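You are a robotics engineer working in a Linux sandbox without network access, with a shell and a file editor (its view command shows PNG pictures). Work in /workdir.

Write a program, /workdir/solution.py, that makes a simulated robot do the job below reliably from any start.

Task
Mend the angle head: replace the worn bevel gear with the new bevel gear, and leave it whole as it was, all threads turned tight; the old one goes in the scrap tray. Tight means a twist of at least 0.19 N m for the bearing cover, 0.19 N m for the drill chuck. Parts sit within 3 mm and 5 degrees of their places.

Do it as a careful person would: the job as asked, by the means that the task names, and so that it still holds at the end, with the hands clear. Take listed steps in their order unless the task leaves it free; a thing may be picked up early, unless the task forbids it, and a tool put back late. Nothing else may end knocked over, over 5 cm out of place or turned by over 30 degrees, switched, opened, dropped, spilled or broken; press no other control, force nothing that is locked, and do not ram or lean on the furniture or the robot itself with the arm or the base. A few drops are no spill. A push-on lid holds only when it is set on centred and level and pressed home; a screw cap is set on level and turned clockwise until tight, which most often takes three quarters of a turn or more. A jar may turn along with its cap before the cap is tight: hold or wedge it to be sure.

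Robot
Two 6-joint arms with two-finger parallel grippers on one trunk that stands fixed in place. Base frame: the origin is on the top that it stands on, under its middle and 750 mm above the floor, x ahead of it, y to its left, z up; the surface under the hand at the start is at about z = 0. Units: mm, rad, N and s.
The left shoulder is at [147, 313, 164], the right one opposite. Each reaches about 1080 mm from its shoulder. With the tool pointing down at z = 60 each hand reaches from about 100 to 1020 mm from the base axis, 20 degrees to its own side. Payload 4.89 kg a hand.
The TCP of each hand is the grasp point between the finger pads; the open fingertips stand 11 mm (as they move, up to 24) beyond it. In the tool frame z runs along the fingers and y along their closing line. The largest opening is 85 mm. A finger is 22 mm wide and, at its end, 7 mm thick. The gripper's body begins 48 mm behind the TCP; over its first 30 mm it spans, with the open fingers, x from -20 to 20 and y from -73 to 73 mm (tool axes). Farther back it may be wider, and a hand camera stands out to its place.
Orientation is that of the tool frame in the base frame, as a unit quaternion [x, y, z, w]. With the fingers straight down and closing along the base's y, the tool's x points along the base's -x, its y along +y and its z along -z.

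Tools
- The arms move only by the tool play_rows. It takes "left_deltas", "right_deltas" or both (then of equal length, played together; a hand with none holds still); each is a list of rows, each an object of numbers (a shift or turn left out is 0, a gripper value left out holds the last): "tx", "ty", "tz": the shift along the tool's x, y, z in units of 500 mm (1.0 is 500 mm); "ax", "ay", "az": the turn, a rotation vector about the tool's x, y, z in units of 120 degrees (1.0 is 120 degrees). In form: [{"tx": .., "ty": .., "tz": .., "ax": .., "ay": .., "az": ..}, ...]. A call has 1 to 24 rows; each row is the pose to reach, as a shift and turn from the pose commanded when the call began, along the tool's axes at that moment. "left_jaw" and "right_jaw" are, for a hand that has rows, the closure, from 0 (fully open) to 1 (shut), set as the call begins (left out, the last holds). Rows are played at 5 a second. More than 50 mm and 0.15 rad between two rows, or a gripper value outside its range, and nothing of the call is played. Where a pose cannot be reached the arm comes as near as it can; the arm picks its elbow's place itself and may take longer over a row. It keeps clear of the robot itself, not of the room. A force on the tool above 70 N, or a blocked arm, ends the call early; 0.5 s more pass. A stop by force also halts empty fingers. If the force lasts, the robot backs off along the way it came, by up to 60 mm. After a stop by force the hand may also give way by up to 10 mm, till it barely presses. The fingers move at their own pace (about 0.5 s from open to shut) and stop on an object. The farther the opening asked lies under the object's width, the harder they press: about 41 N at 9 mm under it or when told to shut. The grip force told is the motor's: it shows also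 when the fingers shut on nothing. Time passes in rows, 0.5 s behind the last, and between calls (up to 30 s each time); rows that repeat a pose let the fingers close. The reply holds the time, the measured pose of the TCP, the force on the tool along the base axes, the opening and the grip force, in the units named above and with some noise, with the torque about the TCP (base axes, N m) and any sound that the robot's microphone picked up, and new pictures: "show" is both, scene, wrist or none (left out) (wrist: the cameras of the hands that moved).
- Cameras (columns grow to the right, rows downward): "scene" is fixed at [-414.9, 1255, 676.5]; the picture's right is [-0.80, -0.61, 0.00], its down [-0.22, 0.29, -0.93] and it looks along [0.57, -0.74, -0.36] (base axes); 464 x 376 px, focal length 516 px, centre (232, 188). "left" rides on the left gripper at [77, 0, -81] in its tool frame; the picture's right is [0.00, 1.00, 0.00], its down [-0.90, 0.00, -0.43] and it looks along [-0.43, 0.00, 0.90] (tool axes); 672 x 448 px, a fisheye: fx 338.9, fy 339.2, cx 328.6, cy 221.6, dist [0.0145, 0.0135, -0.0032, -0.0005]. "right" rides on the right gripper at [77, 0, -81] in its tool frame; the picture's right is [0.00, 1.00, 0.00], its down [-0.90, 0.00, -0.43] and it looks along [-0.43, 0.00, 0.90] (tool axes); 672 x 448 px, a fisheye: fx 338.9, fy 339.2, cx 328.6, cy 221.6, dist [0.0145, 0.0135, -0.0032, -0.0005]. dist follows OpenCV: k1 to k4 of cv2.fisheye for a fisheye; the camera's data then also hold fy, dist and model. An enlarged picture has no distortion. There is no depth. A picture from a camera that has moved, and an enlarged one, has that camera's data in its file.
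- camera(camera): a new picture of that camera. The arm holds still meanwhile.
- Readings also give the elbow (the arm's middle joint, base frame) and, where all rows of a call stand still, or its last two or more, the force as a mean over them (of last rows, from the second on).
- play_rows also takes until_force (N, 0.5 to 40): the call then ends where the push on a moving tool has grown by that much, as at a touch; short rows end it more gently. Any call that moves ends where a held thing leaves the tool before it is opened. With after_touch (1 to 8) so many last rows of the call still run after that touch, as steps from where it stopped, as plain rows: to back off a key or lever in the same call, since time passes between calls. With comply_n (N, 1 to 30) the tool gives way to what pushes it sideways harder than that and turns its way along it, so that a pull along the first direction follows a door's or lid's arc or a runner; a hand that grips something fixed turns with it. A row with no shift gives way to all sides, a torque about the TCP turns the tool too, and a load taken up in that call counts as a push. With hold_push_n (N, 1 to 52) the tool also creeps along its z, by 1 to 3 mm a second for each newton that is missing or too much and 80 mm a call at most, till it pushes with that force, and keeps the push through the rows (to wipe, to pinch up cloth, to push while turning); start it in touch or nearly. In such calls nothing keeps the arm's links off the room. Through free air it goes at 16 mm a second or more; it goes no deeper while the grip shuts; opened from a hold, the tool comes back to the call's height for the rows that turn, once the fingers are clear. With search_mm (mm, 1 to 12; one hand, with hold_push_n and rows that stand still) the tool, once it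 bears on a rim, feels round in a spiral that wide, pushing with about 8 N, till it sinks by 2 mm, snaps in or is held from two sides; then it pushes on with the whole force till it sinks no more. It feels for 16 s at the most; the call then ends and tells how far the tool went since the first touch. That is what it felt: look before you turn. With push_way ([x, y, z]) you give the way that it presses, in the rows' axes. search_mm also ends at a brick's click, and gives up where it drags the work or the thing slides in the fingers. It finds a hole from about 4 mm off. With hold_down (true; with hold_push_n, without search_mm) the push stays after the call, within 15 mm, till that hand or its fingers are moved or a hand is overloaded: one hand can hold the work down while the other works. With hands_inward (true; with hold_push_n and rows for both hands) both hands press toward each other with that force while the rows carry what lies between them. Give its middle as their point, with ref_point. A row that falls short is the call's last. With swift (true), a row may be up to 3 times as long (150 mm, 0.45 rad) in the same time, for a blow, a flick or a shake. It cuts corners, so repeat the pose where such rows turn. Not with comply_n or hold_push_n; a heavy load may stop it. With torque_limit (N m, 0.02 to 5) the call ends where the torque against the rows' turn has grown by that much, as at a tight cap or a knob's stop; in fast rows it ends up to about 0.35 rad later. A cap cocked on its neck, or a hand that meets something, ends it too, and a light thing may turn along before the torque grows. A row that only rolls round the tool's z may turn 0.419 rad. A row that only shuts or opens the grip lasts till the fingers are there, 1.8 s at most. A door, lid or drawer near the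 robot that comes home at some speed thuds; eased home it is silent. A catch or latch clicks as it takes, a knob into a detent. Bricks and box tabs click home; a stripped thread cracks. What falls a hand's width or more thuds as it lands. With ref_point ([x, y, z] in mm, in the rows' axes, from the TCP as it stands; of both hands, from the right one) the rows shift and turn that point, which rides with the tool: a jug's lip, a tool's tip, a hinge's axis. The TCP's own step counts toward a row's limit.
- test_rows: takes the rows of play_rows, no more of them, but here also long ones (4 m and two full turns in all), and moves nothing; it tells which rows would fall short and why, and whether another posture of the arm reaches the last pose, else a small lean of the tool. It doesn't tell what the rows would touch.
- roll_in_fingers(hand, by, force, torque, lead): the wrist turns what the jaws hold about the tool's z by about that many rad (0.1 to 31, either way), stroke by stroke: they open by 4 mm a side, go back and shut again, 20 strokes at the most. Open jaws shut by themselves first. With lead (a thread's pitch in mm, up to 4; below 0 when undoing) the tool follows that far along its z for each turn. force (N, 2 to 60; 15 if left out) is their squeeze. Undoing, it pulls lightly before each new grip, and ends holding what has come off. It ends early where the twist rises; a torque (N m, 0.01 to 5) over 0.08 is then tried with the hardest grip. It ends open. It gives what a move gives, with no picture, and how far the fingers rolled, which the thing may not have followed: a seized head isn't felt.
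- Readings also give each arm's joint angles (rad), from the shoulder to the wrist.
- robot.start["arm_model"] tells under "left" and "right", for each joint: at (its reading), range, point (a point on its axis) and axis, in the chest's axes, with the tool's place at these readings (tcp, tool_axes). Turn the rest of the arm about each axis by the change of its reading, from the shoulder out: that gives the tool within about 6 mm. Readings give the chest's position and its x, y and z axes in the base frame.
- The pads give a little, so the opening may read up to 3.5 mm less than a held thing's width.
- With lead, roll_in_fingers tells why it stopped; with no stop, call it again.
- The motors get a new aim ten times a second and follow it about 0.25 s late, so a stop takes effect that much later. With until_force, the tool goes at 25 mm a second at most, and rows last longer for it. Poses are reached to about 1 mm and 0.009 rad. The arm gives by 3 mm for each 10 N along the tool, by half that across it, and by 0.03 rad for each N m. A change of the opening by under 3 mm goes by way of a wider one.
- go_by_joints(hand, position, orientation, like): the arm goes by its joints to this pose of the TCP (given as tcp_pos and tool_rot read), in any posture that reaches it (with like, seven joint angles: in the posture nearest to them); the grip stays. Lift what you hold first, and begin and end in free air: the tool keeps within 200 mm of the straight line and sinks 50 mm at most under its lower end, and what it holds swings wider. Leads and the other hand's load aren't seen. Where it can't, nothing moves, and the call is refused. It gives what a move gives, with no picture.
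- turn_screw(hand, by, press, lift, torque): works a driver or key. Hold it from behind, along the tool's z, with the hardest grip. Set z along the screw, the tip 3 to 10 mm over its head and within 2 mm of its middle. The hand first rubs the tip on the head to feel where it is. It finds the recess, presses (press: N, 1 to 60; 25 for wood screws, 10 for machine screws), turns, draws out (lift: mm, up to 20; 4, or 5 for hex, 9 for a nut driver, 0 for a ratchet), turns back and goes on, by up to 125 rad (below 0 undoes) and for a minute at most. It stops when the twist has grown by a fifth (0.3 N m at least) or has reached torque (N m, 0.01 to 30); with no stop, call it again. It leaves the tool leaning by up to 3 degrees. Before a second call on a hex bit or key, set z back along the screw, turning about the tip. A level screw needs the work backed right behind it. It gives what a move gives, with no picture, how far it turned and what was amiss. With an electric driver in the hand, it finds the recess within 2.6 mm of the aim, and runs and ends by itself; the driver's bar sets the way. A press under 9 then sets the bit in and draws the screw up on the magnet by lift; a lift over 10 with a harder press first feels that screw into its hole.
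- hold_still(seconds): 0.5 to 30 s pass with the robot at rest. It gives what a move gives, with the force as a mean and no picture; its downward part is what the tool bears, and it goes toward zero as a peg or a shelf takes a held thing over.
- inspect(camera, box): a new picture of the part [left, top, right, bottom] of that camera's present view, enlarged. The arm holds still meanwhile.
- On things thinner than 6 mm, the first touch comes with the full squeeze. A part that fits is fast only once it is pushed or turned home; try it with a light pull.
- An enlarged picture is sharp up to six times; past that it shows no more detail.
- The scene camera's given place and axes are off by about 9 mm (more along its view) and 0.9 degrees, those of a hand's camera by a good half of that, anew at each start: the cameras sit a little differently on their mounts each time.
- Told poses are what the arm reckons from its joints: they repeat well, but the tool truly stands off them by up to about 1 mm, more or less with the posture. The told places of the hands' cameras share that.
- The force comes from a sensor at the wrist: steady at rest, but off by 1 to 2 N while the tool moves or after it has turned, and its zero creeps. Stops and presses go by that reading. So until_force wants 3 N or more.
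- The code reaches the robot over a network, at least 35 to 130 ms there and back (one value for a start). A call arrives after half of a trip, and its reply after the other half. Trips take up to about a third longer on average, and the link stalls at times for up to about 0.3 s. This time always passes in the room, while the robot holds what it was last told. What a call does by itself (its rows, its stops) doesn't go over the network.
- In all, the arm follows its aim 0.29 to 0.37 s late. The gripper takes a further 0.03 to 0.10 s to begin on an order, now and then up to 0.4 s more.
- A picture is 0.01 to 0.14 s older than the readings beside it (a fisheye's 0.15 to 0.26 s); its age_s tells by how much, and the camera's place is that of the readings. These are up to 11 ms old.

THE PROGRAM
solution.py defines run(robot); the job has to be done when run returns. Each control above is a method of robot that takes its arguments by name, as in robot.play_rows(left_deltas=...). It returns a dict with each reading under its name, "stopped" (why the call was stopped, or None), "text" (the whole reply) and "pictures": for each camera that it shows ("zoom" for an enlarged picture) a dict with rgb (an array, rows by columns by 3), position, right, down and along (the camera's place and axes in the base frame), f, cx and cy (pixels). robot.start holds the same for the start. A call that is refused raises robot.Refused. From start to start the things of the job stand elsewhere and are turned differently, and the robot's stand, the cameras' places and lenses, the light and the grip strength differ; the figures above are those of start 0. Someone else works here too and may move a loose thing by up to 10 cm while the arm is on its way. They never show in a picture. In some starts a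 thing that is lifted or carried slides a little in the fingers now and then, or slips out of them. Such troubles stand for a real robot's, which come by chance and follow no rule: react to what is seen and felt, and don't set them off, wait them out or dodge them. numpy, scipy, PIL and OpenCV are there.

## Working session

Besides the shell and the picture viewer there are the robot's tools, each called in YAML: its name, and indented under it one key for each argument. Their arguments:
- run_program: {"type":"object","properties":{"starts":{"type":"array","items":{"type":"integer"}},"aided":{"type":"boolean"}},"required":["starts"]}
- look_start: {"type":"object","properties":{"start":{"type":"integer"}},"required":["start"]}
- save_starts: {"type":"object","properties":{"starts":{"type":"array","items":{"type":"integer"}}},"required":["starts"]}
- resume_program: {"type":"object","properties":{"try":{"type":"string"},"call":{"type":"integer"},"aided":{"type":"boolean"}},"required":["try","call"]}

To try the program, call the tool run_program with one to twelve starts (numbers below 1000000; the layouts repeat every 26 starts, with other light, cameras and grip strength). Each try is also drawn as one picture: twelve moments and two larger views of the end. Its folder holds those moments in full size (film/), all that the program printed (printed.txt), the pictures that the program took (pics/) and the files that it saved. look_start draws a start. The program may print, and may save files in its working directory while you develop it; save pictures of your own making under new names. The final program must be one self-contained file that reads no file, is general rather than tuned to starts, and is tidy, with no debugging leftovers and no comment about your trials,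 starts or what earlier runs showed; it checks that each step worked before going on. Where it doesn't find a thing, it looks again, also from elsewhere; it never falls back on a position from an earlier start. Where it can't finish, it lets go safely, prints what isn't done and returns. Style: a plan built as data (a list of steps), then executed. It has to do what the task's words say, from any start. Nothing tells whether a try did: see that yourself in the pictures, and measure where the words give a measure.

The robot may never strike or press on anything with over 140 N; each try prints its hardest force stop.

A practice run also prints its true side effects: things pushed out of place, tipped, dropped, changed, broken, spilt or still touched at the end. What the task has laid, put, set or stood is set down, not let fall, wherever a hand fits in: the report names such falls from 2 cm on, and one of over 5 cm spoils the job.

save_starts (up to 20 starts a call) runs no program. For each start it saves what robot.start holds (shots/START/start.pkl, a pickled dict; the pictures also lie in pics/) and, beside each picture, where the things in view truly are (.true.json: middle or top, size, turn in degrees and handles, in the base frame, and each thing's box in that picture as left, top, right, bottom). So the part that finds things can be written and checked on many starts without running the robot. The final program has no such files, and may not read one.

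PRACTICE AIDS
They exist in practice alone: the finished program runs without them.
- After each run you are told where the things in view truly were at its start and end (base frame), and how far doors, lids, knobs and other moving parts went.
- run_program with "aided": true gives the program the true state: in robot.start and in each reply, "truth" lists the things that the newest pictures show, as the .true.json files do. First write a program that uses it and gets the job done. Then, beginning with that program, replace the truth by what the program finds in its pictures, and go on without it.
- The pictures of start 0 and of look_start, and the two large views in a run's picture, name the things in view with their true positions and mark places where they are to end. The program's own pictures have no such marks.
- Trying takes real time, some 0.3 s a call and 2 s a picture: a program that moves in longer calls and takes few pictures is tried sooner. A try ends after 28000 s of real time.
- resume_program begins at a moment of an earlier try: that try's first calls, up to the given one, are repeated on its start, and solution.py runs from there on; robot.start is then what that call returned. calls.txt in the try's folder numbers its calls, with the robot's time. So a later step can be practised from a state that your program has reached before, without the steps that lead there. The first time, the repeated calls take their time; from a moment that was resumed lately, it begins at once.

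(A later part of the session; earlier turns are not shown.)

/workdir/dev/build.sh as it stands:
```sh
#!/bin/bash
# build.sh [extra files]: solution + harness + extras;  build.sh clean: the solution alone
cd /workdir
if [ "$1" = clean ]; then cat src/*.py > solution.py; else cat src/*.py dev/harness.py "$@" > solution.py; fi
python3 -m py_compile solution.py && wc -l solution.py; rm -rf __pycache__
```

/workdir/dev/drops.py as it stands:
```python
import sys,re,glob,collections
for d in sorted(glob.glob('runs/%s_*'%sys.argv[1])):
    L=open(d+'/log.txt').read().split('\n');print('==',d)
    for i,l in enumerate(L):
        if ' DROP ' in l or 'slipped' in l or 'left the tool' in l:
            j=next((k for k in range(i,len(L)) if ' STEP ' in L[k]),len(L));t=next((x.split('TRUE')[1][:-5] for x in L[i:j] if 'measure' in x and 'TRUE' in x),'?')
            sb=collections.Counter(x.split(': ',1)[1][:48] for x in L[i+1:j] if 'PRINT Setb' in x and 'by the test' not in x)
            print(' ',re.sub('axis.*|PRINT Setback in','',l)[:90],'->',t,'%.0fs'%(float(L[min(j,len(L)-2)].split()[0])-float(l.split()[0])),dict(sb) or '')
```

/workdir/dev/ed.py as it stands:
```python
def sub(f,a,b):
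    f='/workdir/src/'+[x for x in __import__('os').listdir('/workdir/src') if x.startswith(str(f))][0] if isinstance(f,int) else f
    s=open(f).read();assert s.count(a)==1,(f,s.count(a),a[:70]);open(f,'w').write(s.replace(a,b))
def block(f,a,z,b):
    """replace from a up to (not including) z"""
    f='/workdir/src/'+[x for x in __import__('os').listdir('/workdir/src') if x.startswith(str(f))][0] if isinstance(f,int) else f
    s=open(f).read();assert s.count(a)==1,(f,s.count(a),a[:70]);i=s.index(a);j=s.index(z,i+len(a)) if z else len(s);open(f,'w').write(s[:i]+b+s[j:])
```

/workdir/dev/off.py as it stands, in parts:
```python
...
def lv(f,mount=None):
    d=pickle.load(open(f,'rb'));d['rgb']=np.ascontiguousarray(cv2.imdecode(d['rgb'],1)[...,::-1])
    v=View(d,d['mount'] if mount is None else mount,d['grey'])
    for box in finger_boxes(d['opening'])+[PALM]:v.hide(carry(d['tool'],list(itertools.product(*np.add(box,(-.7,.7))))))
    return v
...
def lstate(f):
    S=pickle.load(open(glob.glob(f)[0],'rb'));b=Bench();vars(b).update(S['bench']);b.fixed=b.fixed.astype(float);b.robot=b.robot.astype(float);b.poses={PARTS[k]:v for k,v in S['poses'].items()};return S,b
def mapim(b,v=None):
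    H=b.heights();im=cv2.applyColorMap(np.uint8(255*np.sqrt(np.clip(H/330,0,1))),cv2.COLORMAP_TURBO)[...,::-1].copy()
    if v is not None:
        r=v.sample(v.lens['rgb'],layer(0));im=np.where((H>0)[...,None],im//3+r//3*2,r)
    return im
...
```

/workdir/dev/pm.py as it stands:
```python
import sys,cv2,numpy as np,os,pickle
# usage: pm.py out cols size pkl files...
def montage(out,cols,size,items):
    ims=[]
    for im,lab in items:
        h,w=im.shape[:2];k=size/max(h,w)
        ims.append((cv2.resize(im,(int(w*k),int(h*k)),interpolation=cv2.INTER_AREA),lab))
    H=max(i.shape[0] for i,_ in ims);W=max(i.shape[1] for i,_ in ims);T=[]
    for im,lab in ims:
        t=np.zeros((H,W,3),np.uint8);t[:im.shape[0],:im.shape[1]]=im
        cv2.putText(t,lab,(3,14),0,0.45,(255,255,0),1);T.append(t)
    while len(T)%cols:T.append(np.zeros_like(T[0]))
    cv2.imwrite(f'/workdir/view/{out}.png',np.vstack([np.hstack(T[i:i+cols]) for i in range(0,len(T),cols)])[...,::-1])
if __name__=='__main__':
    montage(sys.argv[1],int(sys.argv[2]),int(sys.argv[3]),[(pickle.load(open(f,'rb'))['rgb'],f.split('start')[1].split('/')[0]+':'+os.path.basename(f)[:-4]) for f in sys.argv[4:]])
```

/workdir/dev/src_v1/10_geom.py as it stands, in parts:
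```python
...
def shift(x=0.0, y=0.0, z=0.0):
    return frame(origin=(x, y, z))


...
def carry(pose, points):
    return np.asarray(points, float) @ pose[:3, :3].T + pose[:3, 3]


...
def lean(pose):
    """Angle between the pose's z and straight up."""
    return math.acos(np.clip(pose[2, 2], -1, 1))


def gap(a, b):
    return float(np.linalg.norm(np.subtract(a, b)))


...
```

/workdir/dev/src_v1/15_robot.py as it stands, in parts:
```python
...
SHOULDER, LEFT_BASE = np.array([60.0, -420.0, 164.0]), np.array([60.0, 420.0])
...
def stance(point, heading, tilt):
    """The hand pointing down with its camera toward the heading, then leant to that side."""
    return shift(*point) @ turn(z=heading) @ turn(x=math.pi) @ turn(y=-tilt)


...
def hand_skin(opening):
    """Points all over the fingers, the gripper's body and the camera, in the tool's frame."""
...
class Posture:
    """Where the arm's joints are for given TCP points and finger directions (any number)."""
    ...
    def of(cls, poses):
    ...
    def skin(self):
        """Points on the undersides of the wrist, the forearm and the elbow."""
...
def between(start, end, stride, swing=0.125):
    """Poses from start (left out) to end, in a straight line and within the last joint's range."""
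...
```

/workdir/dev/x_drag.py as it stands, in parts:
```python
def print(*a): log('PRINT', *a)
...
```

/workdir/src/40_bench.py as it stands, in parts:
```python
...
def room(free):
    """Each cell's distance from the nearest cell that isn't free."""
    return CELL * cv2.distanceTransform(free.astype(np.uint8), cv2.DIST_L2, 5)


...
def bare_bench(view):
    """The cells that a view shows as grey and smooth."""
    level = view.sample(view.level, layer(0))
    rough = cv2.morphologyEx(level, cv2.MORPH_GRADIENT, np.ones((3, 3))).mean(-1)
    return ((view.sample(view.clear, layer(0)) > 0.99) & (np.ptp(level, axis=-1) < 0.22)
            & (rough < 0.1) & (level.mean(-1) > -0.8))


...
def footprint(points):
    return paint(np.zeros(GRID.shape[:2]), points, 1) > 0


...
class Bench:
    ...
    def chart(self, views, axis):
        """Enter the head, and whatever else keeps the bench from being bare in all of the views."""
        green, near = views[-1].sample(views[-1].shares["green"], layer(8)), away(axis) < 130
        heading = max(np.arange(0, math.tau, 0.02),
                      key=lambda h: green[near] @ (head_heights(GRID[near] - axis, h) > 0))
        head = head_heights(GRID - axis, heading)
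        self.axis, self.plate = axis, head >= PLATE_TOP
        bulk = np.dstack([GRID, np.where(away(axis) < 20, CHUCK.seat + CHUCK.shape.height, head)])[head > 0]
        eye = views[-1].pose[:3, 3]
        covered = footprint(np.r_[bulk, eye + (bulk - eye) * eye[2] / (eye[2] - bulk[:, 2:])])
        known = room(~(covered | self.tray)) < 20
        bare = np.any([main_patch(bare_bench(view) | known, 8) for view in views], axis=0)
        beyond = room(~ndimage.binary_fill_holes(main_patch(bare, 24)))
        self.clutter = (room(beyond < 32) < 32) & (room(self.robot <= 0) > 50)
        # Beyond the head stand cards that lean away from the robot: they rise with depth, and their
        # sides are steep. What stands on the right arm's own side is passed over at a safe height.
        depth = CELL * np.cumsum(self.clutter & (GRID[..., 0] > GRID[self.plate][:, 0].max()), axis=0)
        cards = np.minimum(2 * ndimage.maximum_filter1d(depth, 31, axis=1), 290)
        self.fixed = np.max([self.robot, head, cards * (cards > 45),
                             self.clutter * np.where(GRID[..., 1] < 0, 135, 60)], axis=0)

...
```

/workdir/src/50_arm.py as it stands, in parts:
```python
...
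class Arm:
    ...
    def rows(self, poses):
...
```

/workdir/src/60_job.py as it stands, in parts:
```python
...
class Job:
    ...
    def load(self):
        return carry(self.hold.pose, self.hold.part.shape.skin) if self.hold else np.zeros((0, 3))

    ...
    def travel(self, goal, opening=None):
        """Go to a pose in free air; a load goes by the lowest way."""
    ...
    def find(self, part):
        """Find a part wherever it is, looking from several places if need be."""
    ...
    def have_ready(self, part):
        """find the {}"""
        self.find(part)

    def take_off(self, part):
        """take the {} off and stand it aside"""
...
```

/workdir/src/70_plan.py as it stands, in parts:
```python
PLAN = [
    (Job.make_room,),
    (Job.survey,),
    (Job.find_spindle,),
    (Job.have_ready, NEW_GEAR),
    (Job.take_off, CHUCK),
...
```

run_program:
  starts: [334,335,336,337,338,339,340,341,342,343,344,345]
  aided: true

```text
start 334: the program ran to its end; ended at 484 s after 305 calls; force stops 0; side effects: none; picture: runs/025_start334/film.png
truly, at the start (base frame, mm): new bevel gear middle [132.0, 12.0, 12.0], turned 164.0 degrees; bearing cover middle [222.0, 360.0, 66.0], turned -90.0 degrees; drill chuck middle [222.0, 360.0, 116.0], turned -90.0 degrees; head scrap top [189.0, 184.0, 4.0], turned 6.0 degrees; guide bridge middle [249.0, 1055.0, 16.0], turned 2.0 degrees; bridge rest middle [249.0, 1055.0, 5.0], turned 0.0 degrees
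truly, at the end (base frame, mm): new bevel gear middle [132.0, 12.0, 12.0], turned 164.0 degrees; ball bearing middle [303.0, 215.0, 6.0], turned -101.0 degrees; bearing cover middle [297.0, 14.0, 21.0], turned 21.0 degrees; drill chuck middle [358.0, 270.0, 28.0], turned 33.0 degrees; worn bevel gear middle [177.0, 172.0, 16.0], turned -121.0 degrees; head scrap top [189.0, 176.0, 4.0], turned 4.0 degrees; scrap tray middle [189.0, 176.0, 14.0], turned 4.0 degrees; leaflet middle [497.0, 411.0, 133.0], turned -93.0 degrees
Not done: put the new bevel gear on the spindle; put the ball bearing

start 335: the program ran to its end; ended at 877 s after 591 calls; force stops 0; side effects: none; picture: runs/025_start335/film.png
truly, at the start (base frame, mm): new bevel gear middle [244.0, 574.0, 12.0], turned 117.0 degrees; bearing cover middle [222.0, 460.0, 66.0], turned -90.0 degrees; drill chuck middle [222.0, 460.0, 116.0], turned -90.0 degrees; head scrap top [222.0, 70.0, 4.0], turned -92.0 degrees; leaflet middle [540.0, 489.0, 133.0], turned -96.0 degrees; scrap tray middle [222.0, 70.0, 14.0], turned -92.0 degrees
truly, at the end (base frame, mm): new bevel gear middle [222.0, 460.0, 58.0], turned -136.0 degrees; bearing cover middle [222.0, 460.0, 66.0], turned -152.0 degrees; drill chuck middle [222.0, 460.0, 116.0], turned -100.0 degrees; worn bevel gear middle [223.0, 80.0, 16.0], turned -105.0 degrees; head scrap top [222.0, 70.0, 4.0], turned -92.0 degrees; scrap tray middle [222.0, 70.0, 14.0], turned -92.0 degrees
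Done: the new gear is in, the head is closed tight and the worn gear i

start 336: the program ran to its end; ended at 895 s after 571 calls; force stops 0; side effects: none; picture: runs/025_start336/film.png
truly, at the start (base frame, mm): new bevel gear middle [154.0, 241.0, 12.0], turned -13.0 degrees; bearing cover middle [222.0, 360.0, 66.0], turned -90.0 degrees; drill chuck middle [222.0, 360.0, 116.0], turned -90.0 degrees; head scrap top [120.0, 116.0, 4.0], turned -170.0 degrees; leaflet middle [530.0, 407.0, 133.0], turned -99.0 degrees; scrap tray middle [120.0, 116.0, 14.0], turned -170.0 degrees
truly, at the end (base frame, mm): new bevel gear middle [222.0, 360.0, 58.0], turned -33.0 degrees; bearing cover middle [222.0, 360.0, 66.0], turned 145.0 degrees; drill chuck middle [222.0, 360.0, 116.0], turned -86.0 degrees; worn bevel gear middle [107.0, 114.0, 19.0], turned 26.0 degrees; head scrap top [115.0, 115.0, 4.0], turned -171.0 degrees; scrap tray middle [115.0, 115.0, 14.0], turned -171.0 degrees; leaflet middle [530.0, 407.0, 133.0], turned -99.0 degrees
Done: the new gear is in, the head is closed tight and the worn gear i

start 337: the program ran to its end; ended at 936 s after 598 calls; force stops 0; side effects: none; picture: runs/025_start337/film.png
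truly, at the start (base frame, mm): new bevel gear middle [287.0, 290.0, 12.0], turned -150.0 degrees; bearing cover middle [222.0, 460.0, 66.0], turned -90.0 degrees; drill chuck middle [222.0, 460.0, 116.0], turned -90.0 degrees; head scrap top [222.0, 70.0, 4.0], turned -92.0 degrees; leaflet middle [535.0, 374.0, 133.0], turned -100.0 degrees; scrap tray middle [222.0, 70.0, 14.0], turned -92.0 degrees
truly, at the end (base frame, mm): new bevel gear middle [222.0, 460.0, 58.0], turned -87.0 degrees; bearing cover middle [222.0, 460.0, 66.0], turned -92.0 degrees; drill chuck middle [222.0, 460.0, 116.0], turned 87.0 degrees; worn bevel gear middle [219.0, 53.0, 16.0], turned -104.0 degrees; head scrap top [222.0, 70.0, 4.0], turned -92.0 degrees; scrap tray middle [222.0, 70.0, 14.0], turned -92.0 degrees; leaflet middle [535.0, 374.0, 133.0], turned -100.0 degrees
Done: the new gear is in, the head is closed tight and the worn gear i

start 338: the program ran to its end; ended at 863 s after 584 calls; force stops 0; side effects: none; picture: runs/025_start338/film.png
truly, at the start (base frame, mm): new bevel gear middle [216.0, 324.0, 12.0], turned 1.0 degrees; bearing cover middle [222.0, 460.0, 66.0], turned -90.0 degrees; drill chuck middle [222.0, 460.0, 116.0], turned -90.0 degrees; head scrap top [222.0, 70.0, 4.0], turned -92.0 degrees; leaflet middle [465.0, 378.0, 133.0], turned -94.0 degrees; scrap tray middle [222.0, 70.0, 14.0], turned -92.0 degrees
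truly, at the end (base frame, mm): new bevel gear middle [222.0, 460.0, 58.0], turned -90.0 degrees; bearing cover middle [222.0, 460.0, 66.0], turned 142.0 degrees; drill chuck middle [222.0, 460.0, 116.0], turned 52.0 degrees; worn bevel gear middle [234.0, 57.0, 16.0], turned 155.0 degrees; head scrap top [222.0, 70.0, 4.0], turned -92.0 degrees; leaflet middle [465.0, 378.0, 133.0], turned -94.0 degrees; scrap tray middle [222.0, 70.0, 14.0], turned -92.0 degrees
Done: the new gear is in, the head is closed tight and the worn gear i

start 339: the program ran to its end; ended at 862 s after 452 calls; force stops 0; side effects: head chuck on the floor; picture: runs/025_start339/film.png
truly, at the start (base frame, mm): new bevel gear middle [235.0, 197.0, 12.0], turned -127.0 degrees; bearing cover middle [222.0, 360.0, 66.0], turned -90.0 degrees; drill chuck middle [222.0, 360.0, 116.0], turned -90.0 degrees; head scrap top [222.0, -30.0, 4.0], turned -92.0 degrees; leaflet middle [469.0, 468.0, 133.0], turned -74.0 degrees; scrap tray middle [222.0, -30.0, 14.0], turned -92.0 degrees
truly, at the end (base frame, mm): new bevel gear middle [235.0, 197.0, 12.0], turned -127.0 degrees; bearing cover middle [222.0, 360.0, 66.0], turned -90.0 degrees; drill chuck middle [-274.0, 302.0, -731.0], turned -61.0 degrees; head scrap top [222.0, -30.0, 4.0], turned -92.0 degrees; scrap tray middle [222.0, -30.0, 14.0], turned -92.0 degrees; leaflet middle [469.0, 468.0, 133.0], turned -74.0 degrees
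Not done: take the drill chuck off and stand it aside; take the bearin

start 340: the program ran to its end; ended at 741 s after 497 calls; force stops 0; side effects: none; picture: runs/025_start340/film.png
truly, at the start (base frame, mm): new bevel gear middle [264.0, 291.0, 12.0], turned 176.0 degrees; bearing cover middle [222.0, 460.0, 66.0], turned -90.0 degrees; drill chuck middle [222.0, 460.0, 116.0], turned -90.0 degrees; head scrap top [144.0, 135.0, 4.0], turned -98.0 degrees; leaflet middle [536.0, 453.0, 133.0], turned -84.0 degrees; scrap tray middle [144.0, 135.0, 14.0], turned -98.0 degrees
truly, at the end (base frame, mm): new bevel gear middle [222.0, 460.0, 58.0], turned -178.0 degrees; bearing cover middle [222.0, 460.0, 66.0], turned -64.0 degrees; drill chuck middle [222.0, 460.0, 116.0], turned -53.0 degrees; worn bevel gear middle [147.0, 151.0, 16.0], turned -118.0 degrees; head scrap top [144.0, 135.0, 4.0], turned -98.0 degrees; scrap tray middle [144.0, 135.0, 14.0], turned -98.0 degrees
Done: the new gear is in, the head is closed tight and the worn gear i

start 341: the program ran to its end; ended at 886 s after 554 calls; force stops 0; side effects: none; picture: runs/025_start341/film.png
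truly, at the start (base frame, mm): new bevel gear middle [213.0, 279.0, 12.0], turned 134.0 degrees; bearing cover middle [222.0, 460.0, 66.0], turned -90.0 degrees; drill chuck middle [222.0, 460.0, 116.0], turned -90.0 degrees; head scrap top [222.0, 70.0, 4.0], turned -92.0 degrees; leaflet middle [524.0, 580.0, 133.0], turned -77.0 degrees
truly, at the end (base frame, mm): new bevel gear middle [222.0, 460.0, 58.0], turned 38.0 degrees; bearing cover middle [222.0, 460.0, 66.0], turned -4.0 degrees; drill chuck middle [222.0, 460.0, 116.0], turned -65.0 degrees; worn bevel gear middle [222.0, 57.0, 16.0], turned -106.0 degrees; head scrap top [222.0, 70.0, 4.0], turned -92.0 degrees; scrap tray middle [222.0, 70.0, 14.0], turned -92.0 degrees
Done: the new gear is in, the head is closed tight and the worn gear i

start 342: the program ran to its end; ended at 594 s after 358 calls; force stops 0; side effects: none; picture: runs/025_start342/film.png
truly, at the start (base frame, mm): new bevel gear middle [239.0, 190.0, 12.0], turned 90.0 degrees; bearing cover middle [222.0, 460.0, 66.0], turned -90.0 degrees; drill chuck middle [222.0, 460.0, 116.0], turned -90.0 degrees; head scrap top [111.0, 259.0, 4.0], turned 93.0 degrees; leaflet middle [533.0, 379.0, 133.0], turned -104.0 degrees
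truly, at the end (base frame, mm): new bevel gear middle [186.0, 375.0, 12.0], turned 5.0 degrees; ball bearing middle [223.0, 358.0, 6.0], turned -118.0 degrees; bearing cover middle [308.0, 265.0, 21.0], turned -87.0 degrees; drill chuck middle [250.0, 330.0, 28.0], turned 128.0 degrees; worn bevel gear middle [107.0, 241.0, 16.0], turned -75.0 degrees; head scrap top [111.0, 259.0, 4.0], turned 93.0 degrees; leaflet middle [533.0, 379.0, 133.0], turned -104.0 degrees; scrap tray middle [111.0, 259.0, 14.0], turned 93.0 degrees
Not done: put the new bevel gear on the spindle; put the ball bearing

start 343: the program ran to its end; ended at 839 s after 562 calls; force stops 0; side effects: none; picture: runs/025_start343/film.png
truly, at the start (base frame, mm): new bevel gear middle [261.0, 153.0, 12.0], turned 180.0 degrees; bearing cover middle [222.0, 360.0, 66.0], turned -90.0 degrees; drill chuck middle [222.0, 360.0, 116.0], turned -90.0 degrees; head scrap top [120.0, 137.0, 4.0], turned -85.0 degrees; leaflet middle [490.0, 418.0, 133.0], turned -83.0 degrees
truly, at the end (base frame, mm): new bevel gear middle [222.0, 360.0, 58.0], turned -162.0 degrees; bearing cover middle [222.0, 360.0, 66.0], turned 45.0 degrees; drill chuck middle [222.0, 360.0, 116.0], turned -18.0 degrees; worn bevel gear middle [114.0, 124.0, 16.0], turned -75.0 degrees; head scrap top [117.0, 136.0, 4.0], turned -85.0 degrees; scrap tray middle [117.0, 136.0, 14.0], turned -85.0 degrees; leaflet middle [491.0, 419.0, 133.0], turned -82.0 degrees
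Done: the new gear is in, the head is closed tight and the worn gear i

start 344: the program ran to its end; ended at 974 s after 583 calls; force stops 0; side effects: head scrap was pushed out of place; picture: runs/025_start344/film.png
truly, at the start (base frame, mm): new bevel gear middle [156.0, 180.0, 12.0], turned 46.0 degrees; bearing cover middle [222.0, 460.0, 66.0], turned -90.0 degrees; drill chuck middle [222.0, 460.0, 116.0], turned -90.0 degrees; head scrap top [288.0, 289.0, 4.0], turned -173.0 degrees; leaflet middle [547.0, 419.0, 133.0], turned -105.0 degrees
truly, at the end (base frame, mm): new bevel gear middle [222.0, 460.0, 58.0], turned 90.0 degrees; bearing cover middle [222.0, 460.0, 66.0], turned 14.0 degrees; drill chuck middle [222.0, 460.0, 116.0], turned 42.0 degrees; worn bevel gear middle [300.0, 227.0, 16.0], turned -167.0 degrees; head scrap top [311.0, 236.0, 4.0], turned -151.0 degrees; scrap tray middle [311.0, 236.0, 14.0], turned -151.0 degrees
Done: the new gear is in, the head is closed tight and the worn gear i

start 345: the program ran to its end; ended at 1075 s after 671 calls; force stops 0; side effects: none; picture: runs/025_start345/film.png
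truly, at the start (base frame, mm): new bevel gear middle [221.0, 196.0, 12.0], turned 66.0 degrees; bearing cover middle [222.0, 360.0, 66.0], turned -90.0 degrees; drill chuck middle [222.0, 360.0, 116.0], turned -90.0 degrees; head scrap top [222.0, -30.0, 4.0], turned -92.0 degrees; leaflet middle [535.0, 394.0, 133.0], turned -108.0 degrees; scrap tray middle [222.0, -30.0, 14.0], turned -92.0 degrees
truly, at the end (base frame, mm): new bevel gear middle [222.0, 360.0, 58.0], turned 89.0 degrees; bearing cover middle [222.0, 360.0, 66.0], turned 14.0 degrees; drill chuck middle [222.0, 360.0, 116.0], turned 51.0 degrees; worn bevel gear middle [220.0, -46.0, 16.0], turned -126.0 degrees; head scrap top [222.0, -30.0, 4.0], turned -92.0 degrees; leaflet middle [535.0, 394.0, 133.0], turned -108.0 degrees; scrap tray middle [222.0, -30.0, 14.0], turned -92.0 degrees
Done: the new gear is in, the head is closed tight and the worn gear i
```

```bash
cd /workdir; python3 dev/drops.py 025 | cut -c1-260
```

```text
== runs/025_start334
  147.4 c89 DROP drill chuck from [302.9 245.5  43.4]  ->  [308.0, 247.0, 28.0] ln0 7s 
  256.8 c150 DROP bearing cover from [267.  215.3  44.7]  ->  [336.0, 192.0, 21.0] ln180 91s 
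  380.1 c220 DROP ball bearing from [303.2 214.5  20.2]  ->  [303.0, 215.0, 6.0] ln0 7s 
  408.1 c242 DROP worn bevel gear from [202.  254.4  45.2]  ->  [202.0, 254.0, 12.0] ln0 43s 
== runs/025_start335
  142.1 c93 DROP drill chuck from [228.4 436.3 115.9]  ->  [178.0, 281.0, 19.0] ln90 40s 
  276.6 c176 DROP bearing cover from [247.2 411.9  98.2]  ->  [388.0, 141.0, 25.0] ln107 39s 
  337.2 c219 DROP ball bearing from [165.2 271.8  39.4]  ->  [164.0, 272.0, 6.0] ln0 6s 
  396.3 c266 DROP new bevel gear from [230.7 495.4 108.6]  ->  [257.0, 643.0, 12.0] ln0 40s 
  457.4 c311 DROP ball bearing from [212.6 308.9  71.3]  ->  [292.0, 250.0, 15.0] ln90 125s 
  703.5 c469 DROP drill chuck from [245.8 354.1  45.2]  ->  [246.0, 356.0, 28.0] ln0 91s 
== runs/025_start336
  146.3 c91 DROP drill chuck from [230.6 324.4 107.3]  ->  [254.0, 110.0, 19.0] ln90 45s 
  287.7 c173 DROP bearing cover from [239.5 207.5  71.2]  ->  [297.0, 239.0, 24.0] ln106 45s 
  356.4 c216 DROP ball bearing from [199.2 181.8  43.8]  ->  [197.0, 181.0, 6.0] ln0 7s 
  383.0 c238 DROP worn bevel gear from [204.2 317.1  98.2]  ->  [212.0, 208.0, 15.0] ln125 107s 
  507.2 c319 DROP new bevel gear from [211.5 340.4 115.5]  ->  [115.0, 238.0, 12.0] ln0 34s 
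  561.9 c361 DROP ball bearing from [212.1 288.9  56.9]  ->  [250.0, 258.0, 6.0] ln0 46s 
== runs/025_start337
  153.6 c98 DROP drill chuck from [250.9 412.   87.8]  ->  [260.0, 366.0, 19.0] ln90 37s 
  285.6 c179 DROP bearing cover from [232.7 393.2  68.6]  ->  [230.0, 372.0, 24.0] ln107 41s 
  345.5 c222 DROP ball bearing from [242.2 443.  116.5]  ->  [167.0, 234.0, 15.0] ln90 66s {'the ball bearing is no longer where it was': 1}
  468.8 c304 DROP new bevel gear from [225.7 448.8 116.3]  ->  [277.0, 323.0, 15.0] ln125 113s 
  747.0 c472 DROP drill chuck from [247.4 424.8 106.3]  ->  [387.0, 312.0, 19.0] ln90 102s 
== runs/025_start338
  144.6 c94 DROP drill chuck from [229.1 441.5 116.2]  ->  [340.0, 172.0, 18.0] ln90 92s 
  329.3 c215 DROP bearing cover from [241.7 411.3 105.9]  ->  [262.0, 373.0, 21.0] ln180 82s 
  442.5 c283 DROP ball bearing from [238.5 304.6  39.2]  ->  [237.0, 306.0, 12.0] ln25 6s 
  468.5 c305 DROP worn bevel gear from [222.7 312.4  39.7]  ->  [232.0, 280.0, 18.0] ln32 46s 
  534.9 c352 DROP new bevel gear from [256.5 393.6  85.1]  ->  [256.0, 206.0, 12.0] ln0 38s {'play_rows was refused: row 2 steps farther than ': 1}
== runs/025_start339
  156.8 c91 DROP drill chuck from [215.4 350.  115.2]  ->  [-274.0, 302.0, -731.0] ln90 698s {"the fingers can't get at the part": 7}
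== runs/025_start340
  152.4 c94 DROP drill chuck from [243.9 408.9  83.8]  ->  [244.0, 363.0, 19.0] ln90 38s 
  319.6 c198 DROP ball bearing from [322.4 325.3  20.2]  ->  [324.0, 325.0, 6.0] ln0 6s 
  348.1 c220 DROP worn bevel gear from [184.7 147.6  45.1]  ->  [147.0, 151.0, 16.0] ln180 22s 
  390.5 c254 DROP new bevel gear from [252.6 330.4  20.1]  ->  [257.0, 334.0, 12.0] ln0 31s 
  578.0 c382 DROP drill chuck from [236.6 382.6  45.2]  ->  [159.0, 365.0, 28.0] ln0 63s {'there is no clear way for the hand': 1}
== runs/025_start341
  293.0 c175 DROP ball bearing from [240.4 407.   85.9]  ->  [240.0, 340.0, 6.0] ln0 6s 
  320.9 c197 DROP worn bevel gear from [222.5 305.7  38.5]  ->  [223.0, 309.0, 16.0] ln20 56s 
  394.4 c249 DROP new bevel gear from [244.9 433.6 109.3]  ->  [272.0, 349.0, 12.0] ln0 46s 
  491.5 c319 DROP bearing cover from [261.2 332.   66.8]  ->  [218.0, 358.0, 25.0] ln107 186s {"the bearing cover doesn't come free": 1, 'stopped in row 8 (right hand): the held thing le': 1}
  648.0 c396  'put the bearing cover on the spindle': stopped in row 8 (right hand): the hel ->  [221.0, 340.0, 21.0] ln0 30s 
  764.5 c476 DROP drill chuck from [287.4 337.2  45.5]  ->  [286.0, 333.0, 28.0] ln0 29s 
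== runs/025_start342
  150.5 c94 DROP drill chuck from [249.1 341.5  45.3]  ->  [253.0, 305.0, 19.0] ln90 38s 
  317.6 c198 DROP ball bearing from [217.6 343.5  69.3]  ->  [223.0, 358.0, 6.0] ln0 5s 
  373.9 c244 DROP new bevel gear from [230.4 343.3  70.6]  ->  [186.0, 375.0, 12.0] ln180 217s {'the arm fell short': 6, 'there is no clear way for the hand': 1}
== runs/025_start343
  140.2 c91 DROP drill chuck from [230.1 326.4 116.6]  ->  [199.0, 151.0, 19.0] ln90 56s 
  372.6 c248  'put the new bevel gear on the spindle': stopped in row 12 (right hand): the h ->  [328.0, 253.0, 12.0] ln180 88s 
  518.1 c340  'put the bearing cover on the spindle': stopped in row 9 (right hand): the hel ->  [132.0, 271.0, 21.0] ln0 42s 
  653.0 c436 DROP drill chuck from [226.3 342.1 115.4]  ->  [405.0, 212.0, 18.0] ln90 88s {'stopped in row 4 (right hand): the held thing le': 1}
  677.9 c453  'put the drill chuck on the spindle': stopped in row 4 (right hand): the held  ->  [225.0, 164.0, 19.0] ln90 63s 
== runs/025_start344
  154.0 c94 DROP drill chuck from [223.8 363.3  45.1]  ->  [257.0, 314.0, 19.0] ln90 39s 
  295.8 c176 DROP bearing cover from [238.8 406.   97.6]  ->  [289.0, 319.0, 24.0] ln106 50s 
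  398.6 c242 DROP worn bevel gear from [267.6 325.8  23.9]  ->  [274.0, 324.0, 12.0] ln0 44s 
  460.5 c287 DROP new bevel gear from [271.1 366.7  30.7]  ->  [285.0, 312.0, 12.0] ln180 152s 
  636.7 c371 DROP ball bearing from [216.5 355.4  65.8]  ->  [217.0, 356.0, 6.0] ln0 31s 
  689.1 c412 DROP bearing cover from [228.1 330.1  70.1]  ->  [328.0, 357.0, 25.0] ln107 87s 
== runs/025_start345
  248.9 c149 DROP bearing cover from [234.5 339.4 116.7]  ->  [116.0, 206.0, 27.0] ln98 92s 
  362.2 c219 DROP ball bearing from [305.8 220.7  20.7]  ->  [306.0, 221.0, 6.0] ln0 7s 
  389.7 c241 DROP worn bevel gear from [221.9 156.9  31.6]  ->  [214.0, 149.0, 12.0] ln0 41s 
  477.3 c308 DROP ball bearing from [249.1 314.5  88.2]  ->  [245.0, 302.0, 12.0] ln30 102s {"the ball bearing doesn't go down the spindle": 1}
  599.7 c400 DROP bearing cover from [253.5 280.7  49.4]  ->  [252.0, 184.0, 21.0] ln180 154s 
```

```bash
cd /workdir; grep -A14 "STEP put the new" runs/025_start334/log.txt | cut -c1-250; echo; grep -A16 "DROP new" runs/025_start342/log.txt | cut -c1-250; echo; grep -A30 "DROP new" runs/025_start344/log.txt | grep -v "measure" | cut -c1-200|head -14
```

```text
451.5 c271 STEP put the new bevel gear on the spindle
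451.5 c273 measure v45 new bevel gear far loc 0.97 [132.6  12.7  11.5] ln0 hd0 TRUE [132.0, 12.0, 12.0] ln0 0.1s
451.5 c273 NOHOLD new bevel gear 0.9s
451.5 c273 PRINT Setback in 'put the new bevel gear on the spindle': the fingers can't get at the part
455.5 c277 measure v47 new bevel gear far loc 0.97 [132.5  12.7  11.5] ln0 hd0 TRUE [132.0, 12.0, 12.0] ln0 0.1s
455.5 c277 NOHOLD new bevel gear 0.9s
455.5 c277 PRINT Setback in 'put the new bevel gear on the spindle': the fingers can't get at the part
459.4 c281 measure v49 new bevel gear far loc 0.97 [132.5  12.7  11.5] ln0 hd0 TRUE [132.0, 12.0, 12.0] ln0 0.1s
459.4 c281 NOHOLD new bevel gear 1.0s
459.4 c281 PRINT Setback in 'put the new bevel gear on the spindle': the fingers can't get at the part
463.3 c285 measure v51 new bevel gear far loc 0.95 [132.5  12.7  11.5] ln0 hd0 TRUE [132.0, 12.0, 12.0] ln0 0.1s
463.3 c285 NOHOLD new bevel gear 1.0s
463.3 c285 PRINT Setback in 'put the new bevel gear on the spindle': the fingers can't get at the part
467.4 c289 measure v53 new bevel gear far loc 0.95 [132.5  12.7  11.5] ln0 hd0 TRUE [132.0, 12.0, 12.0] ln0 0.1s
467.4 c289 NOHOLD new bevel gear 1.0s

373.9 c244 DROP new bevel gear from [230.4 343.3  70.6] axis [223.7 459.6]
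373.9 c244 PRINT Setback in 'put the new bevel gear on the spindle': dropped by the test
379.4 c250 measure v39 new bevel gear far loc 0.95 [187.3 373.5  11.5] ln180 hd-92 TRUE [186.0, 375.0, 12.0] ln180 1.8s
379.4 c250 hold 41 59 [188.6 371.   30.4] hd-1.09 tl0.17 -> [261. 114.  16.] ln125 hd150 [272.9 107.1  29.2] hd2.62 tl0.78 5.4s
392.0 c254 measure v40 new bevel gear  loc 0.91 [187.1 374.9  11.5] ln180 hd157 TRUE [186.0, 375.0, 12.0] ln180 0.3s
392.0 c254 hold 41 59 [188.1 372.3  30.4] hd-1.18 tl0.17 -> [261. 114.  16.] ln125 hd150 [272.9 107.1  29.2] hd2.62 tl0.78 11.0s
406.7 c257 NOTE right hand out of reach, approached as far as the arm can: row 9 (row 9: the arm would meet the robot's body; short by 4.0 mm and 0.0 rad)
406.7 c257 PRINT Setback in 'put the new bevel gear on the spindle': the arm fell short
414.0 c264 measure v42 new bevel gear far loc 0.94 [187.3 373.3  11.5] ln180 hd-107 TRUE [186.0, 375.0, 12.0] ln180 2.2s
414.0 c264 hold 41 59 [188.6 370.8  30.4] hd-1.09 tl0.17 -> [261. 114.  16.] ln125 hd150 [272.9 107.1  29.2] hd2.62 tl0.78 6.1s
427.6 c268 measure v43 new bevel gear  loc 0.90 [187.6 373.8  11.5] ln180 hd116 TRUE [186.0, 375.0, 12.0] ln180 3.3s
427.6 c268 hold 41 59 [189.5 370.1  30.1] hd-1.12 tl0.26 -> [261. 114.  16.] ln125 hd-0 [248.3 114.   30.2] hd0.00 tl0.69 11.1s
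445.7 c271 NOTE right hand out of reach, approached as far as the arm can: row 10 (row 10: the arm would meet the robot's body; short by 4.0 mm and 0.0 rad)
445.7 c271 PRINT Setback in 'put the new bevel gear on the spindle': the arm fell short
452.9 c278 measure v45 new bevel gear far loc 0.93 [187.3 374.   11.5] ln180 hd0 TRUE [186.0, 375.0, 12.0] ln180 2.3s
452.9 c278 hold 41.4 57.4 [188.4 370.3  32.3] hd1.84 tl0.60 -> [261.  114.   11.5] ln180 hd0 [262.  110.3  32.3] hd1.84 tl0.60 0.5s
459.2 c281 measure v46 new bevel gear  loc 0.93 [187.5 374.7  11.5] ln180 hd49 TRUE [186.0, 375.0, 12.0] ln180 3.6s

460.5 c287 DROP new bevel gear from [271.1 366.7  30.7] axis [222.3 459.9]
460.5 c287 PRINT Setback in 'put the new bevel gear on the spindle': dropped by the test
466.5 c293 hold 41 59 [285.3 310.7  30.6] hd-1.08 tl0.09 -> [162. 147.  16.] ln125 hd150 [174.7 139.7  28.2] hd2.62 tl0.86 12.2s
488.7 c298 hold 41 59 [285.8 309.7  30.6] hd-1.10 tl0.09 -> [162. 147.  16.] ln125 hd150 [174.7 139.7  28.2] hd2.62 tl0.86 12.7s
522.3 c309 inhand v48 new bevel gear 0.94 [3.1 0.3 1.1] [0.  5.9 0. ] [163.1 145.6  34.2] ln131 hd151 TRUE [162.0, 147.0, 38.0] ln125
530.8 c315 hold 21.5 39.5 [147.8 159.2  28.2] hd3.03 tl0.44 -> [162.  147.   16.6] ln34 hd-120 [163.4 160.   33.8] hd-2.20 tl1.17 13.6s
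550.8 c318 hold 21.5 39.5 [147.2 158.8  28.2] hd3.09 tl0.44 -> [162.  147.   16.6] ln34 hd-120 [163.4 160.   33.8] hd-2.20 tl1.17 13.0s
577.8 c328 inhand v51 new bevel gear 1.00 [-0.2 -0.5 -0.6] [ 0.  -1.4  0. ] [162.5 147.1  36.3] ln33 hd-121 TRUE [162.0, 145.0, 35.0] ln33
585.5 c334 hold 21.5 39.5 [166.4 149.6  36.9] hd-1.98 tl0.09 -> [222.3 459.9  57.5] ln0 hd-61 [222.2 459.5  82.9] hd-1.83 tl0.09 0.2s
589.2 c337 hold 21.5 39.5 [166.  147.3  36.9] hd-1.94 tl0.09 -> [222.3 459.9  57.5] ln0 hd-61 [222.2 459.5  82.9] hd-1.83 tl0.09 0.1s
602.2 c346 inhand v54 new bevel gear 1.00 [-0.6 -0.1 -0.1] [ 0.   0.5 -0. ] [222.1 460.5 131.1] ln1 hd-105 TRUE [222.0, 462.0, 131.0] ln0
613.0 c353 STEP put the ball bearing on the spindle
616.8 c358 hold 30 48 [141.  264.1  25.1] hd-1.87 tl0.00 -> [222.3 459.9  75.2] ln0 hd0 [222.3 459.9  94.1] hd-1.83 tl0.00 0.1s
623.4 c361 hold 30 48 [141.3 264.6  25.1] hd-1.84 tl0.00 -> [222.3 459.9  75.2] ln0 hd0 [222.3 459.9  94.1] hd-1.83 tl0.00 0.1s
```

```bash
cd /workdir; python3 - <<'E'
import sys; sys.path.insert(0,'dev')
from off import *
d='runs/025_start334/';S,b=lstate(d+'state08*');vs=[lv(d+'v%03d.pkl'%i,S['mount']) for i in (2,3)]
it=[(mapim(b,vs[1]),'334')]+[(v.lens['rgb'],'') for v in vs]+[(np.uint8(255*np.dstack([bare_bench(v) for v in vs]+[b.clutter])),'')]
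d='runs/025_start344/';last=None
for f in sorted(glob.glob(d+'v*.pkl')):
    t=pickle.load(open(f,'rb'))['truth'].get('scrap tray')
    if t and (last is None or gap(t['centre'],last)>2):print(f,t['centre'],t['yaw']);last=t['centre'];it+=[(lv(f).lens['rgb'],f[-8:])]
montage('a',4,420,it[:12])
E
```

```text
runs/025_start344/v003.pkl [288.0, 289.0, 14.0] -173.0
runs/025_start344/v013.pkl [311.0, 237.0, 14.0] -151.0
```

View /workdir/view/a.png

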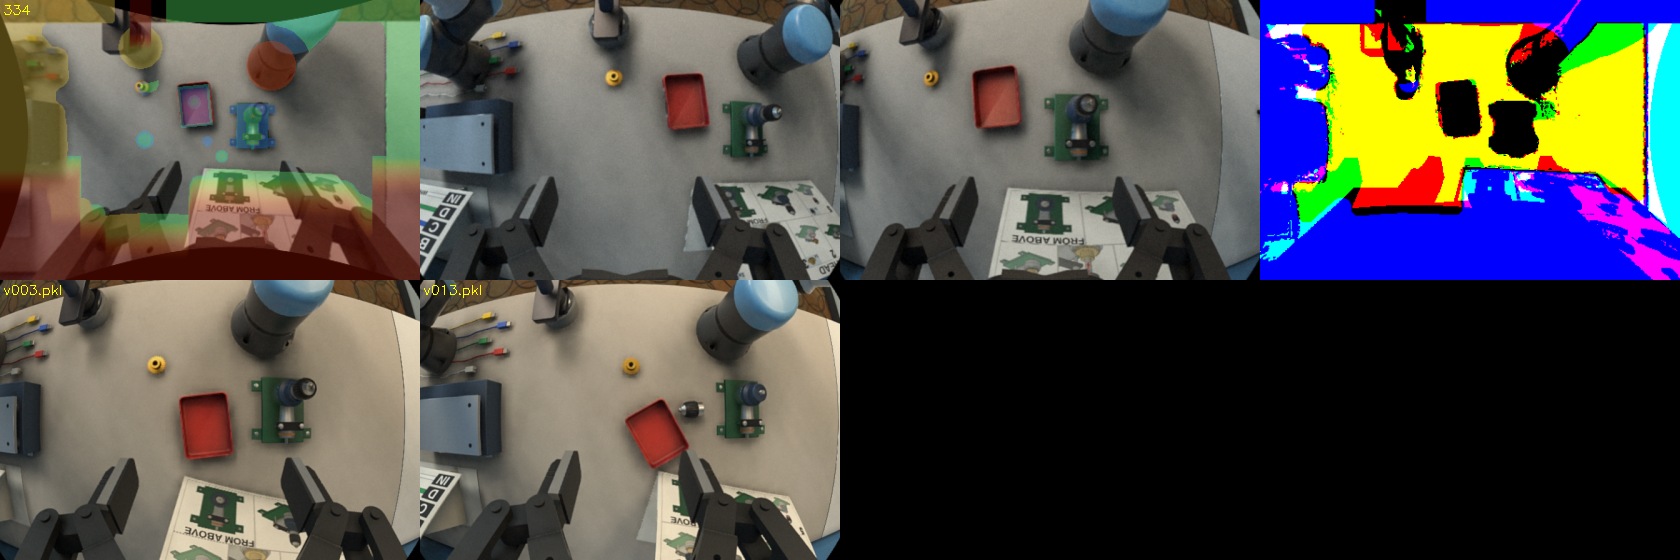

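```bash
cd /workdir; python3 - <<'E'
import sys; sys.path.insert(0,'dev')
from ed import *
sub(40,'''        known = room(~(covered | self.tray)) < 20
''','''        parts = [footprint(carry(pose, part.shape.skin)) for part, pose in self.poses.items()]
        known = room(~np.any([covered, self.tray, *parts], axis=0)) < 20
''')
sub(40,'''        self.clutter = (room(beyond < 32) < 32) & (room(self.robot <= 0) > 50)
''','''        self.clutter = ~ndimage.binary_fill_holes((room(beyond < 32) > 32) | (room(self.robot <= 0) < 50))
''')
sub(60,'''        """find the {}"""
        self.find(part)
''','''        """find the {}"""
        self.find(part)
        self.bench.chart(self.wide_views, self.bench.axis)
''')
E
cat > dev/x_probe.py <<'E'

import re
def probe(job):
    """probe"""
    arm = job.arm; rng = np.random.default_rng(0); R = []
    for w in (30, 59):
        job.travel(stance((300, 150, 150), -1.8, 0), w)
        for k in range(130):
            centre, a = (LEFT_BASE, rng.uniform(-1.5, -0.2)) if k < 100 else (np.zeros(2), rng.uniform(-.5, 1))
            u = np.array([math.cos(a), math.sin(a)]); z = rng.uniform(20, 140); hd = rng.uniform(-4.5, .9); tl = rng.choice([0, 0, rng.uniform(-.6, 1)])
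            P = [stance((*(centre + r * u), z), hd, tl) for r in np.r_[270, np.linspace(225, 70, 20)]]
            if not Posture.of(np.array(P)).possible.all(): continue
            pre = between(arm.aim, P[0], 10); pre = [pre[len(pre) * i // 4] for i in (1, 2, 3)]
            t = job.arm.robot.test_rows(right_deltas=arm.rows(pre + P))['text']
            m = re.search(r'\(row (\d+): (.*?); short by ([\d.]+) mm and ([\d.]+)', t)
            if m and int(m[1]) > 4: R.append((w, centre, u, P[int(m[1]) - 4], m[2], float(m[3]), float(m[4])))
    pickle.dump(R, open('probe.pkl', 'wb'))
PLAN[1:] = [(probe,)]
E
dev/build.sh dev/x_probe.py
```

```text
1777 solution.py
```

run_program:
  starts: [342]
  aided: true

```text
start 342: the program ran to its end; ended at 25 s after 255 calls; force stops 0; side effects: none; picture: runs/026_start342/film.png
truly, at the start (base frame, mm): new bevel gear middle [239.0, 190.0, 12.0], turned 90.0 degrees; bearing cover middle [222.0, 460.0, 66.0], turned -90.0 degrees; drill chuck middle [222.0, 460.0, 116.0], turned -90.0 degrees; head scrap top [111.0, 259.0, 4.0], turned 93.0 degrees; leaflet middle [533.0, 379.0, 133.0], turned -104.0 degrees
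truly, at the end (base frame, mm): new bevel gear middle [239.0, 190.0, 12.0], turned 90.0 degrees; bearing cover middle [222.0, 460.0, 66.0], turned -90.0 degrees; drill chuck middle [222.0, 460.0, 116.0], turned -90.0 degrees; head scrap top [111.0, 259.0, 4.0], turned 93.0 degrees; scrap tray middle [111.0, 259.0, 14.0], turned 93.0 degrees; leaflet middle [533.0, 379.0, 133.0], turned -104.0 degrees
Done: the new gear is in, the head is closed tight and the worn gear is in the tray.
```

```bash
cd /workdir; python3 - <<'E'
import sys; sys.path.insert(0,'dev')
from off import *
import collections
R=pickle.load(open(glob.glob('runs/026*/probe.pkl')[0],'rb'));print(len(R),collections.Counter(r[4] for r in R))
rows=[]
for w,c,u,P,y,s,a in R:
    T=shift(*s*u)@P;sk=hand_skin(w);p=np.r_[carry(T,sk),Posture.of(T[None]).skin()[0]];d=np.linalg.norm(p[:,:2]-c,axis=1)+1e3*(p[:,2]>(240 if c[0] else 130));i=d.argmin()
    rows.append((c[0],w,d[i],p[i,2],*(sk[i] if i<len(sk) else(0,0,0)),math.atan2(u[1],u[0]),math.pi-lean(T),T[2,3],math.degrees(math.atan2(*(-np.r_[u,0]@T[:3,:3])[1::-1]))))
rows=np.array(rows);np.set_printoptions(precision=1)
for c in (60,0):
  for w in (30,59):
    r=rows[(rows[:,0]==c)&(rows[:,1]==w)];print(c,w,len(r),np.percentile(r[:,2],[0,10,50,90,100]))
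    if c:print(r[np.argsort(-r[:,2])][:30:2,2:])
E
```

```text
220 Counter({'the arm would meet the other arm': 136, "the arm would meet the robot's body": 84})
60 30 96 [ 51.1  62.7  76.7  92.7 207.9]
[[ 207.9  111.2  -19.    46.   -18.7   -1.2    0.9   84.7  114. ]
 [ 105.1   47.2  -11.    15.    23.3   -0.7    0.9   52.9  175. ]
 [  97.4  121.3   12.    63.   -90.    -0.8    0.    31.3   86.7]
 [  95.3  123.5  -12.    63.   -90.    -0.8    0.    33.5   93.7]
 [  93.5  233.6  -38.    24.  -153.1   -0.2    0.    80.4  168.7]
 [  92.6   26.4  -11.    15.    23.3   -1.     0.9   32.7  173. ]
 [  91.8  119.9   12.    63.   -90.    -0.5    0.    30.4   84.1]
 [  89.3  111.2   20.    63.   -90.    -0.4    0.    21.2   59.2]
 [  89.   200.6  -38.   -40.  -153.1   -1.1    0.    47.5 -158.1]
 [  88.1  226.8  -38.    40.  -137.5   -1.3    0.    89.3  161.3]
 [  87.4  117.1   20.    63.   -90.    -0.4    0.    27.1   61.5]
 [  83.5  129.6   20.   -63.   -90.    -1.5    0.    39.6  -80.3]
 [  83.   141.6   20.    63.   -64.8   -0.2    1.   121.3   76. ]
 [  82.2  112.2    4.   -63.   -48.    -1.3    0.3   67.5  -83. ]
 [  82.2  157.3    4.   -63.   -90.    -0.8    0.    67.3  -87.7]]
60 59 96 [ 30.2  64.1  82.8  96.4 208.7]
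[[ 208.7  106.1   19.   -60.5  -23.2   -1.3    0.6   76.4  -62.7]
 [ 101.4   52.9  -11.   -37.5   18.8   -0.9    0.8   59.1 -153.1]
 [  99.2   68.3  -11.    29.5   18.8   -1.3    0.6   77.   173.8]
 [  99.   111.6  -20.   -63.   -90.    -1.     0.    21.6 -124.1]
 [  97.1   81.6  -11.    29.5   18.8   -1.2    0.8   87.4  177.3]
 [  96.    54.7  -11.   -29.5   18.8   -0.8    0.5   65.3 -169.6]
 [  95.7   27.1  -11.   -29.5   18.8   -0.9    0.6   36.4 -178.2]
 [  95.4  146.4  -38.   -24.   -75.    -1.3    0.    71.2 -167.8]
 [  94.4   24.8  -11.   -37.5   18.8   -1.3    0.8   30.5 -125.4]
 [  93.8   21.1  -11.   -37.5   18.8   -1.1    0.7   28.8 -156.1]
 [  93.3  234.7  -38.    40.  -200.    -0.8    0.    34.7  164.7]
 [  92.9  129.6  -38.   -40.   -75.    -1.1    0.2   49.5 -151.9]
 [  92.4    9.2  -11.   -37.5   18.8   -1.2    0.5   20.7 -145.4]
 [  91.5  229.7  -38.   -24.  -137.5   -0.4    0.    92.2 -172.9]
 [  90.9  235.3  -38.   -40.  -168.8   -0.4    0.    66.5 -162.6]]
0 30 13 [ 4.7 14.5 30.3 81.  83.1]
0 59 15 [11.9 15.3 31.1 47.6 74.9]
```

```bash
cd /workdir; python3 - <<'E'
import sys; sys.path.insert(0,'dev')
from off import *
R=pickle.load(open(glob.glob('runs/026*/probe.pkl')[0],'rb'))
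im=np.full((780,1300,3),255,np.uint8)
for x in range(0,140,20):cv2.line(im,(x*4,0),(x*4,780),(220,220,220));cv2.putText(im,str(x),(x*4,775),0,.4,(0,0,0))
for z in range(0,260,20):cv2.putText(im,str(z),(0,760-z*3),0,.4,(0,0,0))
cv2.circle(im,(800,200),320,(200,200,200))
for w,c,u,P,y,s,a in R:
    if not c[0]:continue
    T=shift(*s*u)@P;sk=hand_skin(w);p=carry(T,sk);d=np.linalg.norm(p[:,:2]-c,axis=1)+1e3*(p[:,2]>240);i=d.argmin()
    col=(0,0,255) if 'body' in y else (255,0,0);th=-1 if sk[i,2]>-47 else 1
    cv2.circle(im,(int(d[i]*4),int(760-p[i,2]*3)),4,col,th)
    cv2.putText(im,'%.0f'%s,(int(d[i]*4)+5,int(760-p[i,2]*3)),0,.3,(0,0,0))
    cv2.circle(im,(int(800+(p[i,0]-c[0])*4),int(200-(p[i,1]-c[1])*4)),4,col,th)
cv2.imwrite('view/a.png',im)
E
grep -h "TEST\|NOTE" runs/02[1345]*/log.txt runs/019*/log.txt | sed 's/.*(row [0-9]*: //' | cut -c1-40 | sort | uniq -c | sort -rn | head -5;  grep "fell short" runs/019*/log.txt runs/02[1345]*/log.txt | cut -c1-130; grep -B3 "c257 NOTE" runs/025_start342/moves.txt | cut -c1-150
```

```text
     21 the arm would meet the robot's body; sho
      1 649.9 c435 NOTE heard: thud
      1 556.1 c365 NOTE the right tool went sinc
      1 548.6 c348 NOTE heard: thud
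      1 543.1 c365 NOTE the right tool went sinc
runs/024_start262/log.txt:253.9 c168 PRINT Setback in 'take the drill chuck off and stand it aside': the arm fell short
runs/025_start342/log.txt:406.7 c257 PRINT Setback in 'put the new bevel gear on the spindle': the arm fell short
runs/025_start342/log.txt:445.7 c271 PRINT Setback in 'put the new bevel gear on the spindle': the arm fell short
runs/025_start342/log.txt:477.6 c290 PRINT Setback in 'put the new bevel gear on the spindle': the arm fell short
runs/025_start342/log.txt:522.5 c314 PRINT Setback in 'put the new bevel gear on the spindle': the arm fell short
runs/025_start342/log.txt:552.3 c331 PRINT Setback in 'put the new bevel gear on the spindle': the arm fell short
runs/025_start342/log.txt:588.4 c354 PRINT Setback in 'put the new bevel gear on the spindle': the arm fell short
392.0 c254 hold 41 59 [188.1 372.3  30.4] hd-1.18 tl0.17 -> [261. 114.  16.] ln125 hd150 [272.9 107.1  29.2] hd2.62 tl0.78 11.0s
404.2 c256 1 [188.5 371.9  87.2] hd-1.18 tl0.17 F [-0.7, -0.3, 0.4] T [0.03, -0.09, -0.01] w 59.7 0.1 
406.7 c257 13 [188.6 372.2  52.2] hd-1.18 tl0.17 F [0.2, 0.0, 0.1] T [-0.02, 0.04, 0.01] w 59.7 0.1  right hand out of reach, approached as far as the
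406.7 c257 NOTE right hand out of reach, approached as far as the arm can: row 9 (row 9: the arm would meet the robot's body; short by 4.0 mm and 0.0 
```

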